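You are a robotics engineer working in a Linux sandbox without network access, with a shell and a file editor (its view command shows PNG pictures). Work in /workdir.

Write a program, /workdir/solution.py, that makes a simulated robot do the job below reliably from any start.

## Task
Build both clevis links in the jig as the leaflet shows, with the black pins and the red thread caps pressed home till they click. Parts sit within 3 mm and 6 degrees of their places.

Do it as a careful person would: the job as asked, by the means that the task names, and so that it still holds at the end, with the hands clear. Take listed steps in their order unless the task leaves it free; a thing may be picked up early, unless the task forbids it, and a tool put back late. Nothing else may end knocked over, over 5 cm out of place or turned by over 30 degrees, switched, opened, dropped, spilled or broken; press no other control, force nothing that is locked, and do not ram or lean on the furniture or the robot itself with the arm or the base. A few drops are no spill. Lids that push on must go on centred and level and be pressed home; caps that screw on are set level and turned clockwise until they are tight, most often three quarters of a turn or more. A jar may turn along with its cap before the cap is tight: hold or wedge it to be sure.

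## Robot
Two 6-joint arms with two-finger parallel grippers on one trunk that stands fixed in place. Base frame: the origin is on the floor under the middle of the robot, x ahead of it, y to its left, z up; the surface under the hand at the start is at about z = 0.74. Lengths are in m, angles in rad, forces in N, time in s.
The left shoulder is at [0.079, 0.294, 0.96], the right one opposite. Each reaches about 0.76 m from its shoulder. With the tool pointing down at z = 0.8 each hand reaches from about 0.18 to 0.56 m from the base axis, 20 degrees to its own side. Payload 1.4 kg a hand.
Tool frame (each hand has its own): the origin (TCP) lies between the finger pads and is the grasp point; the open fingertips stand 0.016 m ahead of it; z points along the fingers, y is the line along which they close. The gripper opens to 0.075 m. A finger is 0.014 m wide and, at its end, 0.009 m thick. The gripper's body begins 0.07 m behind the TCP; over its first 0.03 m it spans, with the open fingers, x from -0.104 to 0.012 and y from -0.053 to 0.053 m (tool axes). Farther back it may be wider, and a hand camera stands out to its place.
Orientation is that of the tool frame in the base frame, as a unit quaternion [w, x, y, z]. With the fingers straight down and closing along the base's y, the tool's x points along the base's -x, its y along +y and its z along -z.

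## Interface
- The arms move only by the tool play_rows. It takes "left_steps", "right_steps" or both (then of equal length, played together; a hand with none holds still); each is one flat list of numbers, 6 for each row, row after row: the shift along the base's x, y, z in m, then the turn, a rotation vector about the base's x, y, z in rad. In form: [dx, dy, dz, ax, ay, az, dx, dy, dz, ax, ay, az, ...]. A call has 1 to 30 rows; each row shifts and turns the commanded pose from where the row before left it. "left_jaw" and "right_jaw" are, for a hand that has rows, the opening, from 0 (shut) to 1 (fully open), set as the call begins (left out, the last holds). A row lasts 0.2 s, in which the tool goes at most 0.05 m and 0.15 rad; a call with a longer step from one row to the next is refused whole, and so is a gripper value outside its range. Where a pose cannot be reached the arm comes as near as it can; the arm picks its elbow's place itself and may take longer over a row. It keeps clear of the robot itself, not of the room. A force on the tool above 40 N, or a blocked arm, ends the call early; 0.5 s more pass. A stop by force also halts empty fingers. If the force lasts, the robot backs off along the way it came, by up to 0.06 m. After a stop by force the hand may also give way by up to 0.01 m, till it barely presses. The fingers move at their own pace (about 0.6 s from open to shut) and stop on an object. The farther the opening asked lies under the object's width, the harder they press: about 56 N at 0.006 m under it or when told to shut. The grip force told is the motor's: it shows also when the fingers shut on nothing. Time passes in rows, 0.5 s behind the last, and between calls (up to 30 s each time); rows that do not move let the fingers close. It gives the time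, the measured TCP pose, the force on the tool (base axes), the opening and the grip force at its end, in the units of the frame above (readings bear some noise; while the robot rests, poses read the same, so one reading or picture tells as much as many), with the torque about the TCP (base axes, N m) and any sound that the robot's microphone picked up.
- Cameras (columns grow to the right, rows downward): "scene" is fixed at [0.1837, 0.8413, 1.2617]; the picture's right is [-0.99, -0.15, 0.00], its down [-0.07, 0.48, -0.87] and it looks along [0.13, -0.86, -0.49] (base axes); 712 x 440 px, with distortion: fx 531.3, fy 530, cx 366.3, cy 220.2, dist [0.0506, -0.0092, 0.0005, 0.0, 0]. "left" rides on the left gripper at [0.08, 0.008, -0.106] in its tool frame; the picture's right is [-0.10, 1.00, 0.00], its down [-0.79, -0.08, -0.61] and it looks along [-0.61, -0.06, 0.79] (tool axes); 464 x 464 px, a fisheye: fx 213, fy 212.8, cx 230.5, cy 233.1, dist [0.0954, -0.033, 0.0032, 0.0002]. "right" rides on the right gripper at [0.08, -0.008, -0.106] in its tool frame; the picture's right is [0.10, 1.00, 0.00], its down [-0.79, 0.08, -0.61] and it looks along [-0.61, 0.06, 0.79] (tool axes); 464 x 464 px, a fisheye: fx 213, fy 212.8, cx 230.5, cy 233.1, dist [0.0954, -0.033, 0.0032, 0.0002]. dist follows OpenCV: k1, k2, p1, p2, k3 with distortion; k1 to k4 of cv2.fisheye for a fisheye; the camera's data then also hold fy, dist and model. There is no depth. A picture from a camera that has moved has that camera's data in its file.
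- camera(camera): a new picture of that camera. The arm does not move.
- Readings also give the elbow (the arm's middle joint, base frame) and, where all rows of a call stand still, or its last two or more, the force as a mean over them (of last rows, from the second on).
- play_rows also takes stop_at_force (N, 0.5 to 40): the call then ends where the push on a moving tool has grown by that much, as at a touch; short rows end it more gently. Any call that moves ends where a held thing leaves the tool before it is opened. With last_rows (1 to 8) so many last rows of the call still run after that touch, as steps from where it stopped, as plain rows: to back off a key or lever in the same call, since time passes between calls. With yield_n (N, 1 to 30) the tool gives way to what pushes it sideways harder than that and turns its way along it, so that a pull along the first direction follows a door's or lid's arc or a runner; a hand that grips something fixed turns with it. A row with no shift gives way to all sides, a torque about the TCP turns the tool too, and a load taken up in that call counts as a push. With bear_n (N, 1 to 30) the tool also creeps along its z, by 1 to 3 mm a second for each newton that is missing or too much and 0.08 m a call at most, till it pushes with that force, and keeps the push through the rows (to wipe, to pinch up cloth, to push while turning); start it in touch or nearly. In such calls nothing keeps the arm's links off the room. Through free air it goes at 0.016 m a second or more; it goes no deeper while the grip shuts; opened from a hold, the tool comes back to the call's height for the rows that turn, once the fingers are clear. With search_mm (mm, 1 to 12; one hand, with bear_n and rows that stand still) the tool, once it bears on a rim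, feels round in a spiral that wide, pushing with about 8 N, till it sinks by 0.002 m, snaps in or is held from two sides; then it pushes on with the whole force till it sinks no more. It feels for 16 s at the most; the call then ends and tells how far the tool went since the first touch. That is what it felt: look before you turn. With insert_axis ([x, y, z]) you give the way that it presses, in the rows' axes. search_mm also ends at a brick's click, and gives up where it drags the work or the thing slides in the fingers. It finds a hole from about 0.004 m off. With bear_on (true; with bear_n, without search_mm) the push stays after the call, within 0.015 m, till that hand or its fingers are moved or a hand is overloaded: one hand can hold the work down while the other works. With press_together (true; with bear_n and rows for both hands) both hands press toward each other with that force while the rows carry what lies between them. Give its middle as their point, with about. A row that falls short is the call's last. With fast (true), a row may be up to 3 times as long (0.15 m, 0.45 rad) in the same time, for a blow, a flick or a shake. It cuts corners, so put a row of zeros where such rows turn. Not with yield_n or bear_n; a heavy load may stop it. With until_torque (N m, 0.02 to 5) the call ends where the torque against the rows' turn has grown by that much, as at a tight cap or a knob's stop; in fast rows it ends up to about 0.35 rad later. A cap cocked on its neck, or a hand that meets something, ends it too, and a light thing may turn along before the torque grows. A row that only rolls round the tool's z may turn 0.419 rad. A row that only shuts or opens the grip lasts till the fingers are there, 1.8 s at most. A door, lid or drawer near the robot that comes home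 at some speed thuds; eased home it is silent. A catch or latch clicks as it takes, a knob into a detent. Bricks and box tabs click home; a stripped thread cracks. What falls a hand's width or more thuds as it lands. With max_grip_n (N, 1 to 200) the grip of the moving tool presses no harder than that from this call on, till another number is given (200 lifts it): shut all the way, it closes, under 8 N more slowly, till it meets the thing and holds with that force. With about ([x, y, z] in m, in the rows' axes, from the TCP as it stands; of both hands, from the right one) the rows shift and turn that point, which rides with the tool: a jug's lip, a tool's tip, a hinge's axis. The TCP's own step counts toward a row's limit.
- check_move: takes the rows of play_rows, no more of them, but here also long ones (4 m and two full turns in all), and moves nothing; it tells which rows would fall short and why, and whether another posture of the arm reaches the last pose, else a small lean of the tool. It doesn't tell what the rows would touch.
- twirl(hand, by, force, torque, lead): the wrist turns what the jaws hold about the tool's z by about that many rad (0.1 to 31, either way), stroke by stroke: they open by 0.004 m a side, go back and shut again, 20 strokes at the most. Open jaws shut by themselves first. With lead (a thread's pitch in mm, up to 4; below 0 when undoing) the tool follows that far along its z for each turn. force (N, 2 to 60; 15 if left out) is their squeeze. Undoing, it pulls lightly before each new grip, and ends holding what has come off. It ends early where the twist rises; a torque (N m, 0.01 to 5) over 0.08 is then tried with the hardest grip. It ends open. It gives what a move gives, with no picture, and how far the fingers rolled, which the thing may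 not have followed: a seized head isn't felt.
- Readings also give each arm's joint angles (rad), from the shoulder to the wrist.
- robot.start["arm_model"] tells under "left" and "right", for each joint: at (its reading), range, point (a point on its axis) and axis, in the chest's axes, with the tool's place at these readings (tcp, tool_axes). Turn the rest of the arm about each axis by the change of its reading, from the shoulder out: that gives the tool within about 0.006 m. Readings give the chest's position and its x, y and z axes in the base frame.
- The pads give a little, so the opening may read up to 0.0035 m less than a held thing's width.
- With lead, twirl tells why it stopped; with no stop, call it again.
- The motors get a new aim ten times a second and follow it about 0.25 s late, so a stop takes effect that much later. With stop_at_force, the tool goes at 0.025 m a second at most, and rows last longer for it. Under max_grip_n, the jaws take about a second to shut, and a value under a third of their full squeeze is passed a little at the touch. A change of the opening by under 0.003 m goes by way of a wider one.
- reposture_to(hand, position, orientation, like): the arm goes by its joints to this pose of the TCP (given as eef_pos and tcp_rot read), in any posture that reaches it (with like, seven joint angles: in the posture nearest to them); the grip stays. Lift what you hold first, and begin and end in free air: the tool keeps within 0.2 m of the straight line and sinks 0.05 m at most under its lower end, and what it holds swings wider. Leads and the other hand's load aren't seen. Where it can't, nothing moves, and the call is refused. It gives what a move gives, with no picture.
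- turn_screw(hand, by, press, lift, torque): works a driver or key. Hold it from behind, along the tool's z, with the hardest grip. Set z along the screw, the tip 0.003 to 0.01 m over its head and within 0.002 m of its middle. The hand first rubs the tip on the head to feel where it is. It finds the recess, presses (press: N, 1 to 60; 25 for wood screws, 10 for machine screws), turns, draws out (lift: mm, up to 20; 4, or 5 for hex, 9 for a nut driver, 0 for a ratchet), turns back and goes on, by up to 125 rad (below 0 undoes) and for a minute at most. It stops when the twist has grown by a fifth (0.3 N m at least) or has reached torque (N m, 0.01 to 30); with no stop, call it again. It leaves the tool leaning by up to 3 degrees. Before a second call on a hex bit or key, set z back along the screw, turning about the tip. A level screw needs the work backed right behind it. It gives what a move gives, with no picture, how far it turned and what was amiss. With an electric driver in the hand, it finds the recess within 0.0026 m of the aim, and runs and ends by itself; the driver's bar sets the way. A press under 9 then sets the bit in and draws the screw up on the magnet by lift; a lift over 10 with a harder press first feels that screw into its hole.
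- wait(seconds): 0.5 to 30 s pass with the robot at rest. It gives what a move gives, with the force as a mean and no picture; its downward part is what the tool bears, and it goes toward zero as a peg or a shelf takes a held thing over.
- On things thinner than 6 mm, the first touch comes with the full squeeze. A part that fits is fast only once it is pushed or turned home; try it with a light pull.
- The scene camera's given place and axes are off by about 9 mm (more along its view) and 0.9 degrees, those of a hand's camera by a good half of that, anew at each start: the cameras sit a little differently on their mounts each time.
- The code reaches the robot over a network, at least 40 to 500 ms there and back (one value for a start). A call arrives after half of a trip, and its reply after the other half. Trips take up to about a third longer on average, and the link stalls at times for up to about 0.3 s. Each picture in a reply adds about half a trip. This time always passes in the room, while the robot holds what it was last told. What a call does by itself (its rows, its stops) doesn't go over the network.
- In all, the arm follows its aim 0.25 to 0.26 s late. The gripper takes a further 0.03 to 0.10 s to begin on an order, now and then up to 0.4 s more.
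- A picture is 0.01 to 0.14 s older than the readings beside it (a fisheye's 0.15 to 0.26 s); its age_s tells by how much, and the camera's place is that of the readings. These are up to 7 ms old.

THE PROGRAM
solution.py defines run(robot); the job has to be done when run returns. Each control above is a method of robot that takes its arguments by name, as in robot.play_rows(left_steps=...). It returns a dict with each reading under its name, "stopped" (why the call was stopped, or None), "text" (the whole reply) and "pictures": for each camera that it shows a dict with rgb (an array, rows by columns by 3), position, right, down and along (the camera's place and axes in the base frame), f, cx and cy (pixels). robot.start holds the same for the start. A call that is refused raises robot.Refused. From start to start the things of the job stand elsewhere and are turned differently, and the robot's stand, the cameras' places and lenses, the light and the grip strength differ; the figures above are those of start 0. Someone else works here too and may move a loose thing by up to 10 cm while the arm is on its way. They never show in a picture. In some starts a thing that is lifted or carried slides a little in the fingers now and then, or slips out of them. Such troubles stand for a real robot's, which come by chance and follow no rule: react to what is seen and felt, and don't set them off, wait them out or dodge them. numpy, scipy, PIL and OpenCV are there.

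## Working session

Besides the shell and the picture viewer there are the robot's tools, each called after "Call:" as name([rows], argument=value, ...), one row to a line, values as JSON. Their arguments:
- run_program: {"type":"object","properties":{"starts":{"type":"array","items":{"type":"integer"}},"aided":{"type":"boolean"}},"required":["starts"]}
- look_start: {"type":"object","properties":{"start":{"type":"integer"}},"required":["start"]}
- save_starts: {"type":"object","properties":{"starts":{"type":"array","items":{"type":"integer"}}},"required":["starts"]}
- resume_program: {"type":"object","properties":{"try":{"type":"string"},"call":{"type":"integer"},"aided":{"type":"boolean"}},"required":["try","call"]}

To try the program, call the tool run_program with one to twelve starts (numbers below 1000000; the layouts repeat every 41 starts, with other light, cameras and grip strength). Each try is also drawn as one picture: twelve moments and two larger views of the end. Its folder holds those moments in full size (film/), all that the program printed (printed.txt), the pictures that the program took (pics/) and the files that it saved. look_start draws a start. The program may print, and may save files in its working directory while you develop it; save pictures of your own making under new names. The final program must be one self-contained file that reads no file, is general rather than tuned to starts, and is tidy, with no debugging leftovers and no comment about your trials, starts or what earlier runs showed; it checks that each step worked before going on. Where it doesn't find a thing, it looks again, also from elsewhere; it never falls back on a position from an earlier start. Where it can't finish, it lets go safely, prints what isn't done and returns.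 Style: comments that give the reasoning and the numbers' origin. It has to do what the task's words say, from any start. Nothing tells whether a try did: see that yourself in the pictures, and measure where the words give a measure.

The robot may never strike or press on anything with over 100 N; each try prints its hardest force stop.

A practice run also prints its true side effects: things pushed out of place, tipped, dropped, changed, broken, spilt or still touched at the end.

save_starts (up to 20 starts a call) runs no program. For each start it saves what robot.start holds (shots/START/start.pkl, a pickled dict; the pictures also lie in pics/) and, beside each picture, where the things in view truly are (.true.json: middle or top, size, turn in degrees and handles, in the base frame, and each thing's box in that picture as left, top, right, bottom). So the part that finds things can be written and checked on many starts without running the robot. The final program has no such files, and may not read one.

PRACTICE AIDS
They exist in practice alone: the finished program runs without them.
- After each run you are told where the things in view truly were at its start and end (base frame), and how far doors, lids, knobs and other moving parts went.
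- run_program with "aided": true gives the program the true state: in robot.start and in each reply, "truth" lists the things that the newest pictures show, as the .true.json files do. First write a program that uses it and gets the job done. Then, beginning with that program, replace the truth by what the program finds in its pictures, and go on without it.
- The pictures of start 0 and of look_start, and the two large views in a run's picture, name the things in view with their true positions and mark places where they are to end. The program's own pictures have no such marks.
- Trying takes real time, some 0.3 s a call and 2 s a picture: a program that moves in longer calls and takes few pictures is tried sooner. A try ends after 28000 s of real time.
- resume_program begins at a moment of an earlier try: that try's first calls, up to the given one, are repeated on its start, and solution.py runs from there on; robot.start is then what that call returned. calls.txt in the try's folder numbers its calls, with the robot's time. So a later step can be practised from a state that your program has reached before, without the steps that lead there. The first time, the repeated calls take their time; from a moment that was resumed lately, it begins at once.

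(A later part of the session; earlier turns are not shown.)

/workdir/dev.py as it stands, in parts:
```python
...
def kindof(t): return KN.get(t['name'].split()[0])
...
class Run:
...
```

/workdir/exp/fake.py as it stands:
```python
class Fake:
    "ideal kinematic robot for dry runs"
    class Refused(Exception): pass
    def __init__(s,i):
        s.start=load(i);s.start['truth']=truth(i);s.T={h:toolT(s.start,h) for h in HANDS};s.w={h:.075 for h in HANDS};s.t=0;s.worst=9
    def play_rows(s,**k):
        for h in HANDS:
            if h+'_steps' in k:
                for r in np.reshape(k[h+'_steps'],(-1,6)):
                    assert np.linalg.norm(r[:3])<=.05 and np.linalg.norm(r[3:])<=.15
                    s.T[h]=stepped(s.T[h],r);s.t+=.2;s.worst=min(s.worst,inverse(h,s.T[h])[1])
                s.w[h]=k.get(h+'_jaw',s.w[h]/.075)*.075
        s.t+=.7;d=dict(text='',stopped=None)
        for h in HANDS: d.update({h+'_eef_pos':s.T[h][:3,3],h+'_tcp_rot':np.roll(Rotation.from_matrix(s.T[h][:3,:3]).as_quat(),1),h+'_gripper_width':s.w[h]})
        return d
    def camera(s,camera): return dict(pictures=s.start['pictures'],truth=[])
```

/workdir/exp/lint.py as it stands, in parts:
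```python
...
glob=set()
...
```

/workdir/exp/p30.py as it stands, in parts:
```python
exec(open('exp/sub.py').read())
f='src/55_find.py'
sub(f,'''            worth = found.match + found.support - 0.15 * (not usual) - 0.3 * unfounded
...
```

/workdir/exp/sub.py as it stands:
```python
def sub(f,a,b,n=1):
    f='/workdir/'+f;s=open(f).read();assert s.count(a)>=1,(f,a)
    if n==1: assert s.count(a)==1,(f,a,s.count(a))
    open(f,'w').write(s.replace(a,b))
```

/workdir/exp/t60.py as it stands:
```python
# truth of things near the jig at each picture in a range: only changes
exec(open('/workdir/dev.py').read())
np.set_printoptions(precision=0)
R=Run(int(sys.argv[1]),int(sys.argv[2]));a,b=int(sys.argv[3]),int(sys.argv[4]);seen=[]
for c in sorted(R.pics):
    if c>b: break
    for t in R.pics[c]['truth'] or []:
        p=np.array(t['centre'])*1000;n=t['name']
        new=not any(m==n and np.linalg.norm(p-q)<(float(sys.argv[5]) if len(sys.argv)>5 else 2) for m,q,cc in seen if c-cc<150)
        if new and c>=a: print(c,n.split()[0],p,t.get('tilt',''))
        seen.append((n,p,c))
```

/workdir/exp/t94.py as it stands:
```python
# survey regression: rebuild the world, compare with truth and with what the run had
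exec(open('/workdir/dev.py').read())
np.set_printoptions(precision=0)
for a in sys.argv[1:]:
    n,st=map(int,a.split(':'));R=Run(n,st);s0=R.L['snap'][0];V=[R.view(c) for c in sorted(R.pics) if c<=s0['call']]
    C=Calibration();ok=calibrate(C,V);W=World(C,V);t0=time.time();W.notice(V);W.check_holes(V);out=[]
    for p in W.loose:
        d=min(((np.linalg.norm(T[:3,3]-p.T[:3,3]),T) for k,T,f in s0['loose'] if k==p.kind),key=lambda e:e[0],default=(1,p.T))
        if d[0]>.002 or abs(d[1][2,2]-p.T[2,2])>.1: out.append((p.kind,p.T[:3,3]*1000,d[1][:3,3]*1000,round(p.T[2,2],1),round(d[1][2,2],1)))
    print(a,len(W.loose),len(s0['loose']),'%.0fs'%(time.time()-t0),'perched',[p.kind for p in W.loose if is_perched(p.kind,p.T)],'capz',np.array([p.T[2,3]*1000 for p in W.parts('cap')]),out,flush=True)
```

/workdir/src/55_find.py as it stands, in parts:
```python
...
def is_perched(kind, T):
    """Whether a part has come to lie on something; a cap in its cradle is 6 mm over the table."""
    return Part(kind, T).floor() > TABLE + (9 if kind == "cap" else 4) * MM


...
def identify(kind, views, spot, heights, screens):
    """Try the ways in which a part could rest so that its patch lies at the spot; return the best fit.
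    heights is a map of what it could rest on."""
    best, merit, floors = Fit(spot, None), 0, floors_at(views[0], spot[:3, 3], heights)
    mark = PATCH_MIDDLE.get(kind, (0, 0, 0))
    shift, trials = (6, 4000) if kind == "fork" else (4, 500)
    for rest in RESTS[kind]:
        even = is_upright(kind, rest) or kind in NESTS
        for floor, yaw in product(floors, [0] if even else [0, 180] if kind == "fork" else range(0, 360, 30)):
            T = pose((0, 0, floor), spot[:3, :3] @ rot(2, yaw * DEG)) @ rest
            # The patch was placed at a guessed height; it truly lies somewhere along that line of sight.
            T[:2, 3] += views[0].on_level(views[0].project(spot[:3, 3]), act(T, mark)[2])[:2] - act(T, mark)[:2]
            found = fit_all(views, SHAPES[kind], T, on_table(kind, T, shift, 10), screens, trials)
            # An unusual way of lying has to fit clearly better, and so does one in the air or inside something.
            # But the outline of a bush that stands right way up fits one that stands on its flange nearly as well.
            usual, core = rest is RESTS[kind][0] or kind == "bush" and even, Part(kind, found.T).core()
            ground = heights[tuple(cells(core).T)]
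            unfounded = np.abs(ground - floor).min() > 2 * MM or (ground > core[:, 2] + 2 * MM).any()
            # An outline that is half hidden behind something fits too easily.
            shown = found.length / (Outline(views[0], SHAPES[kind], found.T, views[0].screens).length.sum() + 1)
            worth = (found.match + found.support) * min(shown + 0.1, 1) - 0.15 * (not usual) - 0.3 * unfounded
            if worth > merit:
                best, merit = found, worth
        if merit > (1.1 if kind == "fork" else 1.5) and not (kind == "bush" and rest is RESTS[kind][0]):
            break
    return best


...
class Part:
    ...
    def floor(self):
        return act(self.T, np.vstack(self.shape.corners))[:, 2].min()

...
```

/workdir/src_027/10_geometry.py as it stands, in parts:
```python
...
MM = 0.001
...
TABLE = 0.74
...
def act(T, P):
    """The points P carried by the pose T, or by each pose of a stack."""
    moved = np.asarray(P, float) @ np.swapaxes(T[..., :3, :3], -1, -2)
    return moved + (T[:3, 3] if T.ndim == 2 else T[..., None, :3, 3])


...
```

```bash
cd /workdir && export OMP_NUM_THREADS=1 && cat > exp/p31.py <<'E'
exec(open('exp/sub.py').read())
f='src/55_find.py'
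sub(f,'''    """Whether a part has come to lie on something; a cap in its cradle is 6 mm over the table."""
    return Part(kind, T).floor() > TABLE + (9 if kind == "cap" else 4) * MM
''','''    """Whether a part has come to lie on something; a cap's middle is under 19.5 mm high even on the rack's ribs."""
    return T[2, 3] > TABLE + 19.5 * MM if kind == "cap" else Part(kind, T).floor() > TABLE + 4 * MM
''')
sub(f,'''            worth = (found.match + found.support) * min(shown + 0.1, 1) - 0.15 * (not usual) - 0.3 * unfounded
''','''            worth = ((found.match + found.support) * min(shown + 0.1, 1)
                     - 0.15 * (not usual) - 0.2 * is_perched(kind, T) - 0.3 * unfounded)
''')
sub(f,'''        if merit > (1.1 if kind == "fork" else 1.5)''','''        if merit > (1.1 if kind == "fork" else 1.5)''')
E
python3 exp/p31.py; cat >> exp/t94.py <<'E'
    tr=[t for t in R.L['truth']] if isinstance(R.L['truth'],list) else []
    for p in W.loose:
        d=min(((np.linalg.norm(np.array(t['centre'])-(act(p.T,(.0225,0,0)) if p.kind=='fork' else p.T[:3,3])),t) for t in tr if kindof(t)==p.kind),key=lambda e:e[0],default=(1,None))
        if .007<d[0]<.035 or p.kind=='bush' and d[0]>.007: print('      off truth',p.kind,p.T[:3,3]*1000,np.array(d[1]['centre'])*1000,d[1].get('tilt'))
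E
(timeout 560 python3 exp/t94.py 27:166 25:107 26:132 27:159 25:82 > /tmp/ra 2>&1) & (timeout 560 python3 exp/t94.py 26:125 26:143 27:162 26:136 26:139 > /tmp/rb 2>&1); wait; cat /tmp/ra /tmp/rb | sed 's/array//g; s/np.float64//g' | cut -c1-330
```

```text
27:166 18 18 29s perched [] capz [757. 757. 757. 757.] []
25:107 16 15 47s perched [] capz [757. 757. 757. 757.] [('bush', ([462., -36., 749.]), ([ 300., -165.,  745.]), (0.3), (1.0))]
26:132 18 18 22s perched [] capz [756. 756. 756. 756.] []
27:159 17 17 22s perched [] capz [757. 757. 757. 757.] []
25:82 18 18 25s perched [] capz [755. 755. 755. 755.] [('pin', ([587., -54., 747.]), ([581., -57., 754.]), (0.2), (0.2))]
26:125 18 17 32s perched [] capz [758. 756. 756. 756.] [('pin', ([386.,  40., 762.]), ([421., -10., 761.]), (1.0), (1.0))]
26:143 18 18 25s perched ['pin'] capz [756. 756. 756. 756.] [('cap', ([ 541., -186.,  756.]), ([ 539., -188.,  759.]), (0.0), (0.0))]
27:162 18 18 20s perched [] capz [757. 758. 757. 757.] []
26:136 18 18 21s perched [] capz [756. 756. 756. 756.] []
26:139 17 17 33s perched [] capz [756. 756. 756. 756.] [('cap', ([ 502., -212.,  756.]), ([ 500., -213.,  759.]), (0.0), (0.0))]
```

```bash
cd /workdir && export OMP_NUM_THREADS=1 && python3 exp/t60.py 25 107 0 30 | grep -i "bronze\|black"; python3 exp/t60.py 26 143 0 30 | grep black; python3 - <<'E'
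exec(open('/workdir/dev.py').read())
R=Run(26,143);print([(k,T[:3,3]*1000,T[2,2]) for k,T,f in R.L['snap'][0]['loose'] if k=='pin'])
R=Run(25,107);print([(k,T[:3,3]*1000,T[2,2]) for k,T,f in R.L['snap'][0]['loose'] if k in('pin','bush')])
E
grep "spot bush" runs/025_start107/log.txt | head -8
```

```text
3 bronze [463. -33. 745.] 0
3 bronze [ 515. -304.  745.] 0
3 bronze [ 300. -164.  745.] 0
3 bronze [ 214. -254.  745.] 0
3 black [ 367. -367.  761.] 0
3 black [ 518. -169.  761.] 0
3 black [ 221. -103.  761.] 0
3 black [552. 123. 761.] 0
3 black [ 400. -176.  761.] 0
3 black [648. -35. 754.] 87
[('pin', array([552.05, 124.7 , 761.49]), np.float64(0.9999754413958978)), ('pin', array([ 317.82, -198.  ,  761.5 ]), np.float64(0.9999984272433466)), ('pin', array([ 400.63, -176.17,  761.5 ]), np.float64(0.9999765784093934)), ('pin', array([646.  , -36.59, 756.14]), np.float64(0.08135609966474877))]
[('bush', array([ 514.15, -302.6 ,  745.5 ]), np.float64(0.9999955222018228)), ('bush', array([ 214.3 , -254.58,  745.49]), np.float64(0.9999988485648101)), ('bush', array([ 299.77, -164.78,  745.49]), np.float64(0.9999997732091499)), ('pin', array([ 221.68, -104.03,  761.51]), np.float64(0.999999129669642)), ('pin', array([ 367.63, -366.21,  761.5 ]), np.float64(0.9998893820173304)), ('pin', array([ 516.47, -167.87,  761.49]), np.float64(0.9999317751022483))]
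  30   38 spot bush [ 514. -304. 748.] c0.99 m0.83 s0.78 False
  30   38 spot bush [ 212. -254. 748.] c0.97 m0.81 s0.66 False
  30   38 spot bush [ 300. -164. 748.] c0.93 m0.94 s0.75 False
  30   38 spot bush [462. -32. 748.] c0.61 m0.55 s0.42 False
  32   71 spot bush [460.97 -29.98 748. ] c0.36 m0.91 s0.80 False
  52  112 spot bush [457.77 -31.42 748. ] c0.50 m0.86 s0.72 False
```

```bash
cd /workdir && export OMP_NUM_THREADS=1 && cp -r src src_028; (timeout 500 python3 exp/mock.py 3 0.1 > /tmp/m1 2>&1 &) ; (timeout 500 python3 exp/mock.py 20 0.2 > /tmp/m2 2>&1 &); cat final.sh; cat src/10_geometry.py src/35_calibration.py src/45_arm.py
```

```text
#!/bin/bash
# the program as handed in: src without the #dbg lines
cd /workdir; cat src/[1-9]*.py | grep -v '#dbg$' > solution.py; python3 -m py_compile solution.py; python3 -m pyflakes solution.py 2>/dev/null; wc -l solution.py
"""Builds both clevis links in the jig, in the leaflet's order: bars, bushes, forks, lock pins, thread caps.

The arms' readings are off by several millimetres and degrees, and the fits are finer than that. So the program
goes by the hand cameras, into whose pictures it fits solid models of the jig and the parts:

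1. Each hand looks over the table. The jig, seen from many postures, calibrates the arms, and the loose parts
   are found by their colours and outlines.
2. For each part a planner picks the hand and the grip, with a put-down in between if no one grip serves.
3. Before it is gripped, the part is looked at twice more, since it may have been moved.
4. Over the seat, the held part and the seat are measured in the same picture, so the arm's errors cancel.
5. The part is let in softly and pushed home. Pins and caps count as home when they have clicked, the others
   when a picture shows them there. A part that is lost or stuck goes back to step 2.

Poses are 4 x 4 matrices in the base frame, in metres, unless a comment says otherwise.
"""

import re
from contextlib import suppress
from itertools import product

import cv2
import numpy as np
from scipy.optimize import linear_sum_assignment
from scipy.spatial import ConvexHull
from scipy.spatial.transform import Rotation

MM = 0.001
DEG = np.pi / 180
TABLE = 0.74
UP = np.array([0.0, 0.0, 1.0])
HANDS = ("left", "right")


# ---------------------------------------------------------------- geometry

def unit(v):
    v = np.asarray(v, float)
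    return v / (np.linalg.norm(v, axis=-1, keepdims=True) + 1e-12)


def rot(axis, angle):
    """Turn about x, y or z (0, 1, 2); angle may be an array."""
    angle = np.asarray(angle, float)
    R = np.zeros(angle.shape + (3, 3))
    i, j = (axis + 1) % 3, (axis + 2) % 3
    R[..., axis, axis] = 1
    R[..., i, i] = R[..., j, j] = np.cos(angle)
    R[..., j, i] = np.sin(angle)
    R[..., i, j] = -np.sin(angle)
    return R


def pose(p=(0, 0, 0), R=np.eye(3)):
    p, R = np.asarray(p, float), np.asarray(R, float)
    T = np.zeros(np.broadcast_shapes(p.shape[:-1], R.shape[:-2]) + (4, 4))
    T[..., :3, :3], T[..., :3, 3], T[..., 3, 3] = R, p, 1
    return T


def inv(T):
    R = np.swapaxes(T[..., :3, :3], -1, -2)
    return pose(-(R @ T[..., :3, 3:])[..., 0], R)


def act(T, P):
    """The points P carried by the pose T, or by each pose of a stack."""
    moved = np.asarray(P, float) @ np.swapaxes(T[..., :3, :3], -1, -2)
    return moved + (T[:3, 3] if T.ndim == 2 else T[..., None, :3, 3])


def twist(x):
    return pose(x[:3], Rotation.from_rotvec(x[3:6]).as_matrix())


def untwist(T):
    return np.r_[T[:3, 3], Rotation.from_matrix(T[:3, :3]).as_rotvec()]


def step_between(A, B):
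    """Shift and turn from pose A to pose B, in the base's axes."""
    return np.r_[B[:3, 3] - A[:3, 3], Rotation.from_matrix(B[:3, :3] @ A[:3, :3].T).as_rotvec()]


def stepped(T, step):
    return pose(T[:3, 3] + step[:3], Rotation.from_rotvec(step[3:]).as_matrix() @ T[:3, :3])


def raised(T, height):
    return pose((0, 0, height)) @ T


def heading(v):
    return np.arctan2(v[..., 1], v[..., 0])


def wrap(angle):
    return (angle + np.pi) % (2 * np.pi) - np.pi


def spread(shift, turn, axes=np.eye(3), about=(0, 0, 0)):
    """Covariance of a pose in its own frame, from deviations in mm and degrees
    along the given axes (columns), the turns being about the given point."""
    B = np.zeros((6, 6))
    B[:3, :3] = axes * np.multiply(shift, MM)
    B[3:, 3:] = axes * np.multiply(turn, DEG)
    B[:3, 3:] = np.cross(about, B[3:, 3:].T).T
    return B @ B.T


def grid(xs, ys, z):
    X, Y = np.meshgrid(xs, ys, indexing="ij")
    return np.dstack([X, Y, np.full_like(X, z)])


# ---------------------------------------------------------------- the arms' joints
# Lengths, offsets and ranges are those of robot.start["arm_model"]. The two
# arms are mirror images. The model's third joint is fixed and is left out.

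MIRROR = {"left": -1.0, "right": 1.0}
LINKS = np.array([0.264, 0.2522, 0.074])
ELBOW_ZERO = 0.2402
LEAST_BEND = 0.2        # a nearly straight elbow cannot steer outward, so that counts as a limit too
WRIST_TO_TCP = np.array([0.044, 0.0, 0.1663])
JOINT_LOW = np.array([-2.583, -1.536, 0.035, -1.536, 0.035, -2.059])
JOINT_HIGH = np.array([3.019, 2.059, 3.054, 1.536, 3.107, 2.059])
DOWN = np.diag([-1.0, 1.0, -1.0])


def shoulder(hand):
    return np.array([0.06, -0.3 * MIRROR[hand], 0.96])


def tool_axes(yaw, tilt=0.0):
    """Fingers down, the camera looking along yaw; tilt swings the tips that way."""
    return rot(2, yaw) @ rot(1, -np.asarray(tilt)) @ DOWN


def link_angles(q):
    return np.stack([q[..., 1], q[..., 1] + q[..., 2] - ELBOW_ZERO, q[..., 1:4].sum(-1)], -1)


def forward(hand, q):
    m, a = MIRROR[hand], link_angles(q)
    out, turn = 0.02 + np.sin(a) @ LINKS, m * q[..., 0]
    R = (rot(2, turn) @ rot(1, a[..., 2] - np.pi) @ rot(0, m * (np.pi / 2 - q[..., 4]))
         @ DOWN @ rot(2, m * q[..., 5]))
    wrist = np.stack([out * np.cos(turn), out * np.sin(turn), np.cos(a) @ LINKS], -1)
    return pose(shoulder(hand) + wrist + R @ WRIST_TO_TCP, R)


def inverse(hand, T):
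    """Joint angles (elbow up) for tool poses, and the least room (rad) that a joint has left."""
    m, R = MIRROR[hand], T[..., :3, :3]
    wrist = T[..., :3, 3] - R @ WRIST_TO_TCP - shoulder(hand)
    turn = heading(wrist)
    M = rot(2, -turn) @ R
    pitch = np.arctan2(M[..., 0, 2], M[..., 2, 2]) % (2 * np.pi)
    roll = np.arcsin(np.clip(M[..., 1, 2], -1, 1))
    spin = np.swapaxes(rot(1, pitch - np.pi) @ rot(0, roll) @ DOWN, -1, -2) @ M
    upper, fore, short = LINKS
    out = np.hypot(wrist[..., 0], wrist[..., 1]) - 0.02 - short * np.sin(pitch)
    up = wrist[..., 2] - short * np.cos(pitch)
    cosine = (out ** 2 + up ** 2 - upper ** 2 - fore ** 2) / (2 * upper * fore)
    bend = np.arccos(np.clip(cosine, -1, 1))
    lift = np.arctan2(out, up) - np.arctan2(fore * np.sin(bend), upper + fore * np.cos(bend))
    q = np.stack([m * turn, lift, bend + ELBOW_ZERO, pitch - lift - bend - ELBOW_ZERO,
                  np.pi / 2 - m * roll, m * heading(spin[..., 0])], -1)
    room = np.minimum(q - JOINT_LOW, JOINT_HIGH - q).min(-1)
    return q, np.minimum(room, np.where(cosine > 1, 1 - cosine, bend) - LEAST_BEND)




# ---------------------------------------------------------------- where the hands truly are

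def gravity_torques(hand, q):
    """What the arm's own weight (links of about 1.3, 1.0, 0.45, 0.4 and 0.7 kg) puts on each joint."""
    upper, fore, short = np.moveaxis(np.sin(link_angles(q)) * LINKS, -1, 0)
    mass = (forward(hand, q) @ (-0.04, 0, -0.1, 1))[..., :3] - shoulder(hand)
    out, aside, _ = np.moveaxis((rot(2, -MIRROR[hand] * q[..., 0]) @ mass[..., None])[..., 0], -1, 0)
    pitch = 0.4 * short + 0.7 * (out - 0.02 - upper - fore)
    elbow = pitch + 2.05 * fore
    return 9.81 * np.stack([0 * out, elbow + 3.2 * upper, elbow, pitch, 0.7 * MIRROR[hand] * aside, 0 * out], -1)


class Calibration:
    """A Kalman filter over what makes the readings differ from the truth, fed by sightings of the jig.

    For each arm it holds six numbers each for the joints' offsets, their give under the arm's weight, their play,
    the arm's seat on the trunk and the camera's seat on the hand; then the jig's x, y, z and turn."""

    GIVE = np.array([0, 0.0006, 0.0015, 0.003, 0.003, 0])       # rad per N m
    PLAY = np.array([0, 0, 0, 0.003, 0.003, 0])                 # rad, to the side that the weight pulls
    FOOTING = np.array([0.009, 0.003, 0.003, 0.01, 0.01, 0])    # m and rad, as found on these arms

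    def __init__(self):
        self.forget()

    def forget(self):
        arm = np.r_[np.full(6, 0.025), self.GIVE * 0.6, self.PLAY * 0.4, self.FOOTING, np.full(6, 0.01)]
        usual = np.r_[np.zeros(6), self.GIVE, self.PLAY, np.zeros(12)]
        self.x = np.r_[usual, usual, 0.33, 0, TABLE + PLATE[2] * MM, 0]
        self.cov = np.diag(np.r_[arm, arm, 0.05, 0.05, 0.001, 0.2] ** 2)
        self.seat = {hand: camera_mount(hand) for hand in HANDS}

    @staticmethod
    def own(hand):
        return slice(0, 30) if hand == "left" else slice(30, 60)

    def jig(self, x=None):
        x = self.x if x is None else x
        return pose(x[60:63], rot(2, x[63]))

    def mount(self, hand, x=None):
        return self.seat[hand] @ twist((self.x if x is None else x)[self.own(hand)][24:])

    def footing(self, hand, x=None):
        return pose(shoulder(hand)) @ twist((self.x if x is None else x)[self.own(hand)][18:24]) @ pose(-shoulder(hand))

    def error(self, hand, q, x=None):
        offset, give, play = (self.x if x is None else x)[self.own(hand)][:18].reshape(3, 6)
        torque = gravity_torques(hand, q)
        return offset + give * torque + play * np.tanh(torque / 0.1)

    def tool(self, hand, q, x=None):
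        return self.footing(hand, x) @ forward(hand, q + self.error(hand, q, x))

    def joints(self, hand, T):
        """The joint readings at which the tool truly is at T, and the room that the joints have left."""
        true, room = inverse(hand, inv(self.footing(hand)) @ T)
        q = true - self.error(hand, true - self.error(hand, true))
        straight = np.minimum(q[..., 2], true[..., 2]) - ELBOW_ZERO - LEAST_BEND
        within = np.minimum(q - JOINT_LOW, JOINT_HIGH - q).min(-1)
        return q, np.where(room < -LEAST_BEND, room, np.minimum(within, straight))

    def camera(self, hand, q, x=None):
        return self.tool(hand, q, x) @ self.mount(hand, x)

    def set_seat(self, hand, seat, cov):
        self.seat[hand] = seat
        part = slice(self.own(hand).stop - 6, self.own(hand).stop)
        self.cov[part, part] = cov

    def set_jig(self, T):
        """Start from a rough pose of the jig."""
        place = [60, 61, 63]
        self.x[place] = *T[:2, 3], heading(T[:3, 0])
        self.cov[place, place] = np.array([0.012, 0.012, 0.04]) ** 2

    def expect(self, hand, q):
        """The jig's pose in the camera's frame, how it changes with the state, and its scatter."""
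        def seen(x):
            return inv(self.camera(hand, q, x)) @ self.jig(x)

        T = seen(self.x)
        J = np.zeros((6, 64))
        for i in np.r_[self.own(hand), 60:64]:
            if self.cov[i, i] > 0:
                J[:, i] = untwist(inv(T) @ seen(self.x + 1e-5 * np.eye(64)[i])) * 1e5
        # What no parameter explains is about 0.7 mm and 0.15 degrees at the fingers.
        return T, J, spread(0.7, 0.15, about=inv(self.mount(hand) @ T)[:3, 3])

    def update(self, hand, q, seen, cov):
        before = self.x
        for _ in range(2):
            T, J, scatter = self.expect(hand, q)
            gain = self.cov @ J.T @ np.linalg.inv(J @ self.cov @ J.T + cov + scatter)
            self.x = before + gain @ (untwist(inv(T) @ seen) + J @ (self.x - before))
        self.cov = self.cov - gain @ J @ self.cov

    def graze(self, hand, q, ray):
        """Learn from a line of sight (camera's axes) that grazes the slab's edge, which it does to 1.5 mm."""
        def miss(x):
            T = self.camera(hand, q, x)
            return np.cross(unit(T[:3, :3] @ ray * (1, 0, 1)), SLAB_FOOT * MM - T[:3, 3])[1]

        J = np.array([miss(x) - miss(self.x) for x in self.x + 1e-5 * np.eye(64)]) * 1e5
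        variance = J @ self.cov @ J + (1.5 * MM) ** 2
        if miss(self.x) ** 2 < 9 * variance:
            gain = self.cov @ J / variance
            self.x, self.cov = self.x - gain * miss(self.x), self.cov - np.outer(gain, J @ self.cov)


# ---------------------------------------------------------------- moving an arm

FULL_OPENING = 0.075
# A joint only moves once its command leads it by about so much (rad): friction over stiffness.
DEAD_BAND = np.array([4, 7, 8, 8, 5, 4]) * 1e-3
STIFFNESS = np.array([80, 80, 80, 10, 10, 10.0])        # N m per rad, from the forces read under a known lead
# Shaking the joints, ever less, leaves them in the middle of that band and halves the miss to 0.6 mm.
# The wrist is shaken against the shoulder and the elbow, so that the fingertips hardly move.
SHAKE = np.outer(np.r_[np.linspace(2.2, 0.7, 8) * np.tile((1, -1), 4), 0], DEAD_BAND * (1, 1, 1, -1, 1, 1))
NO_LOAD = np.zeros((0, 3))


class Trouble(Exception):
    """A step did not go as it should."""


class Short(Trouble):
    """The robot kept the arm from meeting itself, and so from getting where it was told."""


class Arm:
    """One arm. Poses given to it and told by it are true ones, as far as the calibration knows."""

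    def __init__(self, robot, hand, calibration, sounds):
        self.robot, self.hand, self.calibration, self.sounds = robot, hand, calibration, sounds
        self.note(robot.start)
        self.aim = self.read                # the commanded pose, kept in step with the robot's
        self.droop = np.zeros(6)            # how far the joints come to rest from their command
        self.table_colour = self.seen = None

    def note(self, reply):
        w, x, y, z = reply[self.hand + "_tcp_rot"]
        self.read = pose(reply[self.hand + "_eef_pos"], Rotation.from_quat([x, y, z, w]).as_matrix())
        self.q = inverse(self.hand, self.read)[0]
        self.width = reply[self.hand + "_gripper_width"]

    def listen(self, reply):
        self.sounds += re.findall("snap|click|pop", str(reply.get("heard", "")))

    def pose(self):
        return self.calibration.tool(self.hand, self.q)

    def joints(self, T):
        return self.calibration.joints(self.hand, T)[0]

    def play(self, commands, jaw=None):
        """Send one row for each commanded pose, or more where a step is too long for one."""
        rows, aim, how = [], self.aim, {}
        for T in commands:
            step = step_between(aim, T)
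            count = int(max(np.linalg.norm(step[:3]) / 0.049, np.linalg.norm(step[3:]) / 0.148)) + 1
            for left in range(count, 0, -1):
                # The robot keeps four decimals of a row, so the aim is tracked with just those.
                rows.append((step_between(aim, T) / left).round(4))
                aim = stepped(aim, rows[-1])
        if jaw is not None:
            how[self.hand + "_jaw"] = float(np.clip(jaw / FULL_OPENING, 0, 1))
        for i in range(0, len(rows), 30):
            try:
                reply = self.robot.play_rows(**{self.hand + "_steps": np.ravel(rows[i:i + 30]).tolist()}, **how)
            except self.robot.Refused as refusal:
                raise Trouble(f"a move was refused: {refusal}") from refusal
            self.note(reply)
            self.listen(reply)
            if reply["stopped"]:
                self.aim = self.read
                raise Trouble(f"the {self.hand} arm was stopped: {reply['stopped']}")
            if "out of reach" in reply["text"]:
                # The robot went on from as near as it got. A few millimetres are made up by the moves that follow.
                self.aim = self.command(self.q)
                if i + 30 < len(rows) or np.linalg.norm(self.aim[:3, 3] - aim[:3, 3]) > 0.015:
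                    raise Short(f"the {self.hand} arm fell short of a pose")
                return
        self.aim = aim

    def command(self, q):
        return forward(self.hand, np.clip(q + self.droop, JOINT_LOW + 0.005, JOINT_HIGH - 0.005))

    def follow(self, path, jaw=None, learn=0.25, shake=False):
        """Go through these joint readings, leading each joint by its friction. The share `learn` of what
        is missed at the end counts as droop from then on; it has to be 0 if something is touched."""
        path = np.vstack([self.q, path])
        lead, commands = np.zeros(6), []
        for a, b in zip(path, path[1:]):
            lead = np.clip(0.6 * DEAD_BAND * (b - a) / 0.003 + lead, -0.6 * DEAD_BAND, 0.6 * DEAD_BAND)
            commands.append(self.command(b + lead))
        commands += [self.command(path[-1] + by) for by in SHAKE if shake]
        # A picture is a quarter of a second old; the still row lets the arm come to rest before one.
        self.play(commands + commands[-1:], jaw)
        self.droop += learn * np.clip(path[-1] - self.q, -0.02, 0.02)

    def straight(self, A, B, step):
        """Joint readings along the straight line from pose A to pose B."""
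        move = step_between(A, B)
        count = int(max(np.linalg.norm(move[:3]) / step, np.linalg.norm(move[3:]) / 0.14)) + 1
        return list(self.joints(np.array([stepped(A, move * (i + 1) / count) for i in range(count)])))

    def line(self, *poses, step=0.03, **how):
        poses = (self.pose(),) + poses
        self.follow([q for A, B in zip(poses, poses[1:]) for q in self.straight(A, B, step)], **how)

    def settle(self, T, tolerance, clearance=0.005):
        """Come to rest at T within these tolerances (mm); tells whether that worked. With little clearance under
        the fingertips the joints are shaken higher up, and the table may be met up to 3 mm sooner than reckoned."""
        droop = self.droop.copy()
        for slack in (1, 1.4, 2, 3):
            if clearance > 0.012:
                self.line(T, step=0.006, learn=0.5, shake=True)
            else:
                self.line(raised(T, 5 * MM), step=0.008, learn=0.5 * (slack == 1), shake=True)
                self.line(T, step=0.0025, learn=0.5)
            miss = step_between(self.pose(), T)[:3] / MM
            say("settle", miss, clearance / MM)  #dbg
            miss[2] += np.clip(-miss[2], 0, np.clip(3 - clearance / MM, 0, 2))
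            if np.linalg.norm(miss / tolerance) < slack:
                return True
            if slack > 1 and np.linalg.norm(miss) > 6:
                break
        self.droop = droop      # something holds the fingers back, so what they missed was no droop
        return False

    def lead(self, q, force, point):
        """How far the commands have to lead the joints for a point on the tool to push with this force."""
        at = act(forward(self.hand, q + 1e-4 * np.eye(7, 6, -1)), [point])[:, 0]
        return (at[1:] - at[0]) @ force * 1e4 / STIFFNESS

    def press(self, T, force, point, rows=4):
        """Head for T and build up a push there. Leading each joint by its own share keeps the soft wrist
        from bending aside, as it would if the tool were only told to go deeper."""
        start, q = self.q, self.joints(T)
        with suppress(Short):       # the commands may lie where the arm could not be; it then pushes less
            self.follow(np.linspace(start, q + self.lead(q, force, point), rows + 1)[1:], learn=0)

    def relax(self):
        self.play([self.command(self.q)] * 2)

    def grip(self, opening):
        self.play([self.aim] * 2, opening)

    def rise(self, height):
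        with suppress(Short):       # the slab may be in the way; the next route leads round it
            self.line(raised(self.pose(), height), step=0.011)

    def to_robot(self, q):
        return gap_to_robot(self.hand, self.calibration.tool(self.hand, q), q, self.width)

    def climb(self, low, high):
        """The poses between a low one and one aloft: none, or a detour round the slab's edge."""
        def least_gap(corners):
            poses = [low, *corners, high]
            path = [q for A, B in zip(poses, poses[1:]) for q in self.straight(A, B, 0.006)]
            return self.to_robot(np.array(path)).min()

        enough = min(self.to_robot(self.joints(np.array([low, high]))).min(), 0) - MM
        detours = [[]] + [[pose((away, 0, up * away)) @ low, pose((away, 0, 0)) @ high]
                          for away in (0.01, 0.02, 0.04, 0.06) for up in (1, 0)]
        return next((corners for corners in detours if least_gap(corners) > enough), [])

    def aloft(self, T, height):
        """T raised to a height; drawn toward the shoulder where it would be out of reach, or away from the slab."""
        ways = unit((shoulder(self.hand) - T[:3, 3]) * (1, 1, 0)), (1, 0, 0)
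        shifts = np.multiply.outer(np.arange(12) * 0.01, ways).reshape(-1, 3)
        options = pose(shifts) @ raised(T, max(0, height - T[2, 3]))
        q, slack = self.calibration.joints(self.hand, options)
        return options[np.argmax((slack > 0.02) * (1 + (gap_to_robot(self.hand, options, q, self.width) > 0)))]

    def swing(self, A, B, pull):
        """Poses from A to B by way of the joints, so that the wrist never winds up. The tool stays
        as high as on the straight line, and is drawn toward the shoulder by pull halfway."""
        t = np.linspace(0, 1, 61)[:, None]
        poses = self.calibration.tool(self.hand, self.joints(A) * (1 - t) + self.joints(B) * t)
        poses[:, 2, 3] = np.maximum(poses[:, 2, 3], np.linspace(A[2, 3], B[2, 3], len(t)))
        poses[:, :2, 3] += pull * np.sin(np.pi * t) * unit(shoulder(self.hand)[:2] - poses[:, :2, 3])
        return poses

    def route(self, T, room, opening, load):
        """Joint readings that lead up, and from there to T over everything on the table, as low as 12 mm
        to spare allow: a load that slips falls less far."""
        here, best = self.pose(), (-np.inf, None)
        for height in (0.80, 0.82, 0.84, 0.87, 0.90, 0.94, 0.98):
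            for pull in (0, 0.05, -0.04, 0.1):
                poses = self.swing(self.aloft(here, height), self.aloft(T, height), pull)
                q, slack = self.calibration.joints(self.hand, poses)
                gap = min(room.travel_gap(self.hand, poses, q, opening, load).min(), 12 * MM)
                if gap > best[0] + MM and (slack[1:] > -0.1).all():
                    best = gap, poses
            if best[0] > 11 * MM:
                break
        poses = best[1]
        if poses is None:
            raise Trouble(f"the {self.hand} arm finds no way")
        steps = np.array([step_between(P, Q) for P, Q in zip(poses, poses[1:])])
        rows = np.r_[0, np.maximum(np.linalg.norm(steps[:, :3], axis=1) / 0.043,
                                   np.linalg.norm(steps[:, 3:], axis=1) / 0.132).cumsum()]
        marks = np.linspace(0, rows[-1], int(rows[-1]) + 2)[1:]
        path = list(np.array([np.interp(marks, rows, joint) for joint in self.joints(poses).T]).T)
        ups = [here, *self.climb(here, poses[0]), poses[0]]
        downs = [T, *self.climb(T, poses[-1]), poses[-1]][::-1]
        # The arm cuts corners, so it is given a row to catch up at each.
        up = []
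        if not np.allclose(poses[0], here, atol=2 * MM):
            for A, B in zip(ups, ups[1:]):
                up += self.straight(A, B, 0.03) + [self.joints(B)]
        if not np.allclose(poses[-1], T, atol=2 * MM):
            for A, B in zip(downs, downs[1:]):
                path += path[-1:] + self.straight(A, B, 0.025)
        return up, path

    def travel(self, T, room, jaw=None, load=NO_LOAD):
        """Go to T. If the robot turns the arm aside on the way, back away from the robot and try once more."""
        for last in (False, True):
            up, onward = self.route(T, room, max(self.width, jaw or 0), load)
            try:
                if up and self.to_robot(self.q) < 0.02:
                    # Rows are steps, so after a rise that falls short the rest would sweep over the table.
                    self.follow(up)
                    up = []
                return self.follow(up + onward, jaw)
            except Short:
                if self.to_robot(self.q) < 0.02:
                    self.line(pose((0.03, 0, 0.004)) @ self.pose(), step=0.01)
                if last:
                    raise

    def look(self):
        reply = self.robot.camera(camera=self.hand)
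        self.listen(reply)
        self.seen = view = View(reply["pictures"][self.hand])
        view.hand, view.q, view.width = self.hand, self.q, self.width
        if self.table_colour is not None:
            view.balance(self.table_colour)
        place_view(self.calibration, view)
        return view
```

```bash
cd /workdir && export OMP_NUM_THREADS=1 && python3 - <<'E'
import glob
for f in sorted(glob.glob('src/*.py')):
    s=open(f).read();t=s.rstrip('\n')+'\n'
    if not f.endswith('10_geometry.py'): t='\n\n'+t.lstrip('\n')
    if t!=s: print('fixed',f);open(f,'w').write(t)
E
./final.sh; python3 exp/lint.py; awk 'length>120' solution.py | wc -l; grep -n "say(\|keep(\|dbg" solution.py | head; grep -n -i "start [0-9]\|trial\|run [0-9]\|earlier" solution.py | grep "#\|\"\"\"" | head; python3 - <<'E'
import re
s=open('/workdir/solution.py').read();print(len(re.findall('\n\n\n\n',s)))
E
sleep 100; tail -n 4 /tmp/m1 /tmp/m2 | cut -c1-200; grep -c Traceback /tmp/m1 /tmp/m2
```

```text
fixed src/10_geometry.py
fixed src/20_vision.py
2700 solution.py
unused globals {'run'}
unused attrs set()
unused methods set()
0
354:        """For each trial shift of the pose, the share of the outline that lies on a like edge."""
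399:    # Later rounds scatter round the best trials, by about a pixel along each of the pose's ways.
0
==> /tmp/m1 <==

==> /tmp/m2 <==
/tmp/m1:0
/tmp/m2:0
```

```bash
cd /workdir && sleep 60; tail -n 4 /tmp/m1 /tmp/m2 | cut -c1-200; grep -c Traceback /tmp/m1 /tmp/m2; pgrep -fa mock.py; rm -rf src_028; cp -r src src_028; cp solution.py final_028.txt
```

```text
==> /tmp/m1 <==

==> /tmp/m2 <==
/tmp/m1:0
/tmp/m2:0
7768 timeout 500 python3 exp/mock.py 3 0.1
7770 timeout 500 python3 exp/mock.py 20 0.2
```

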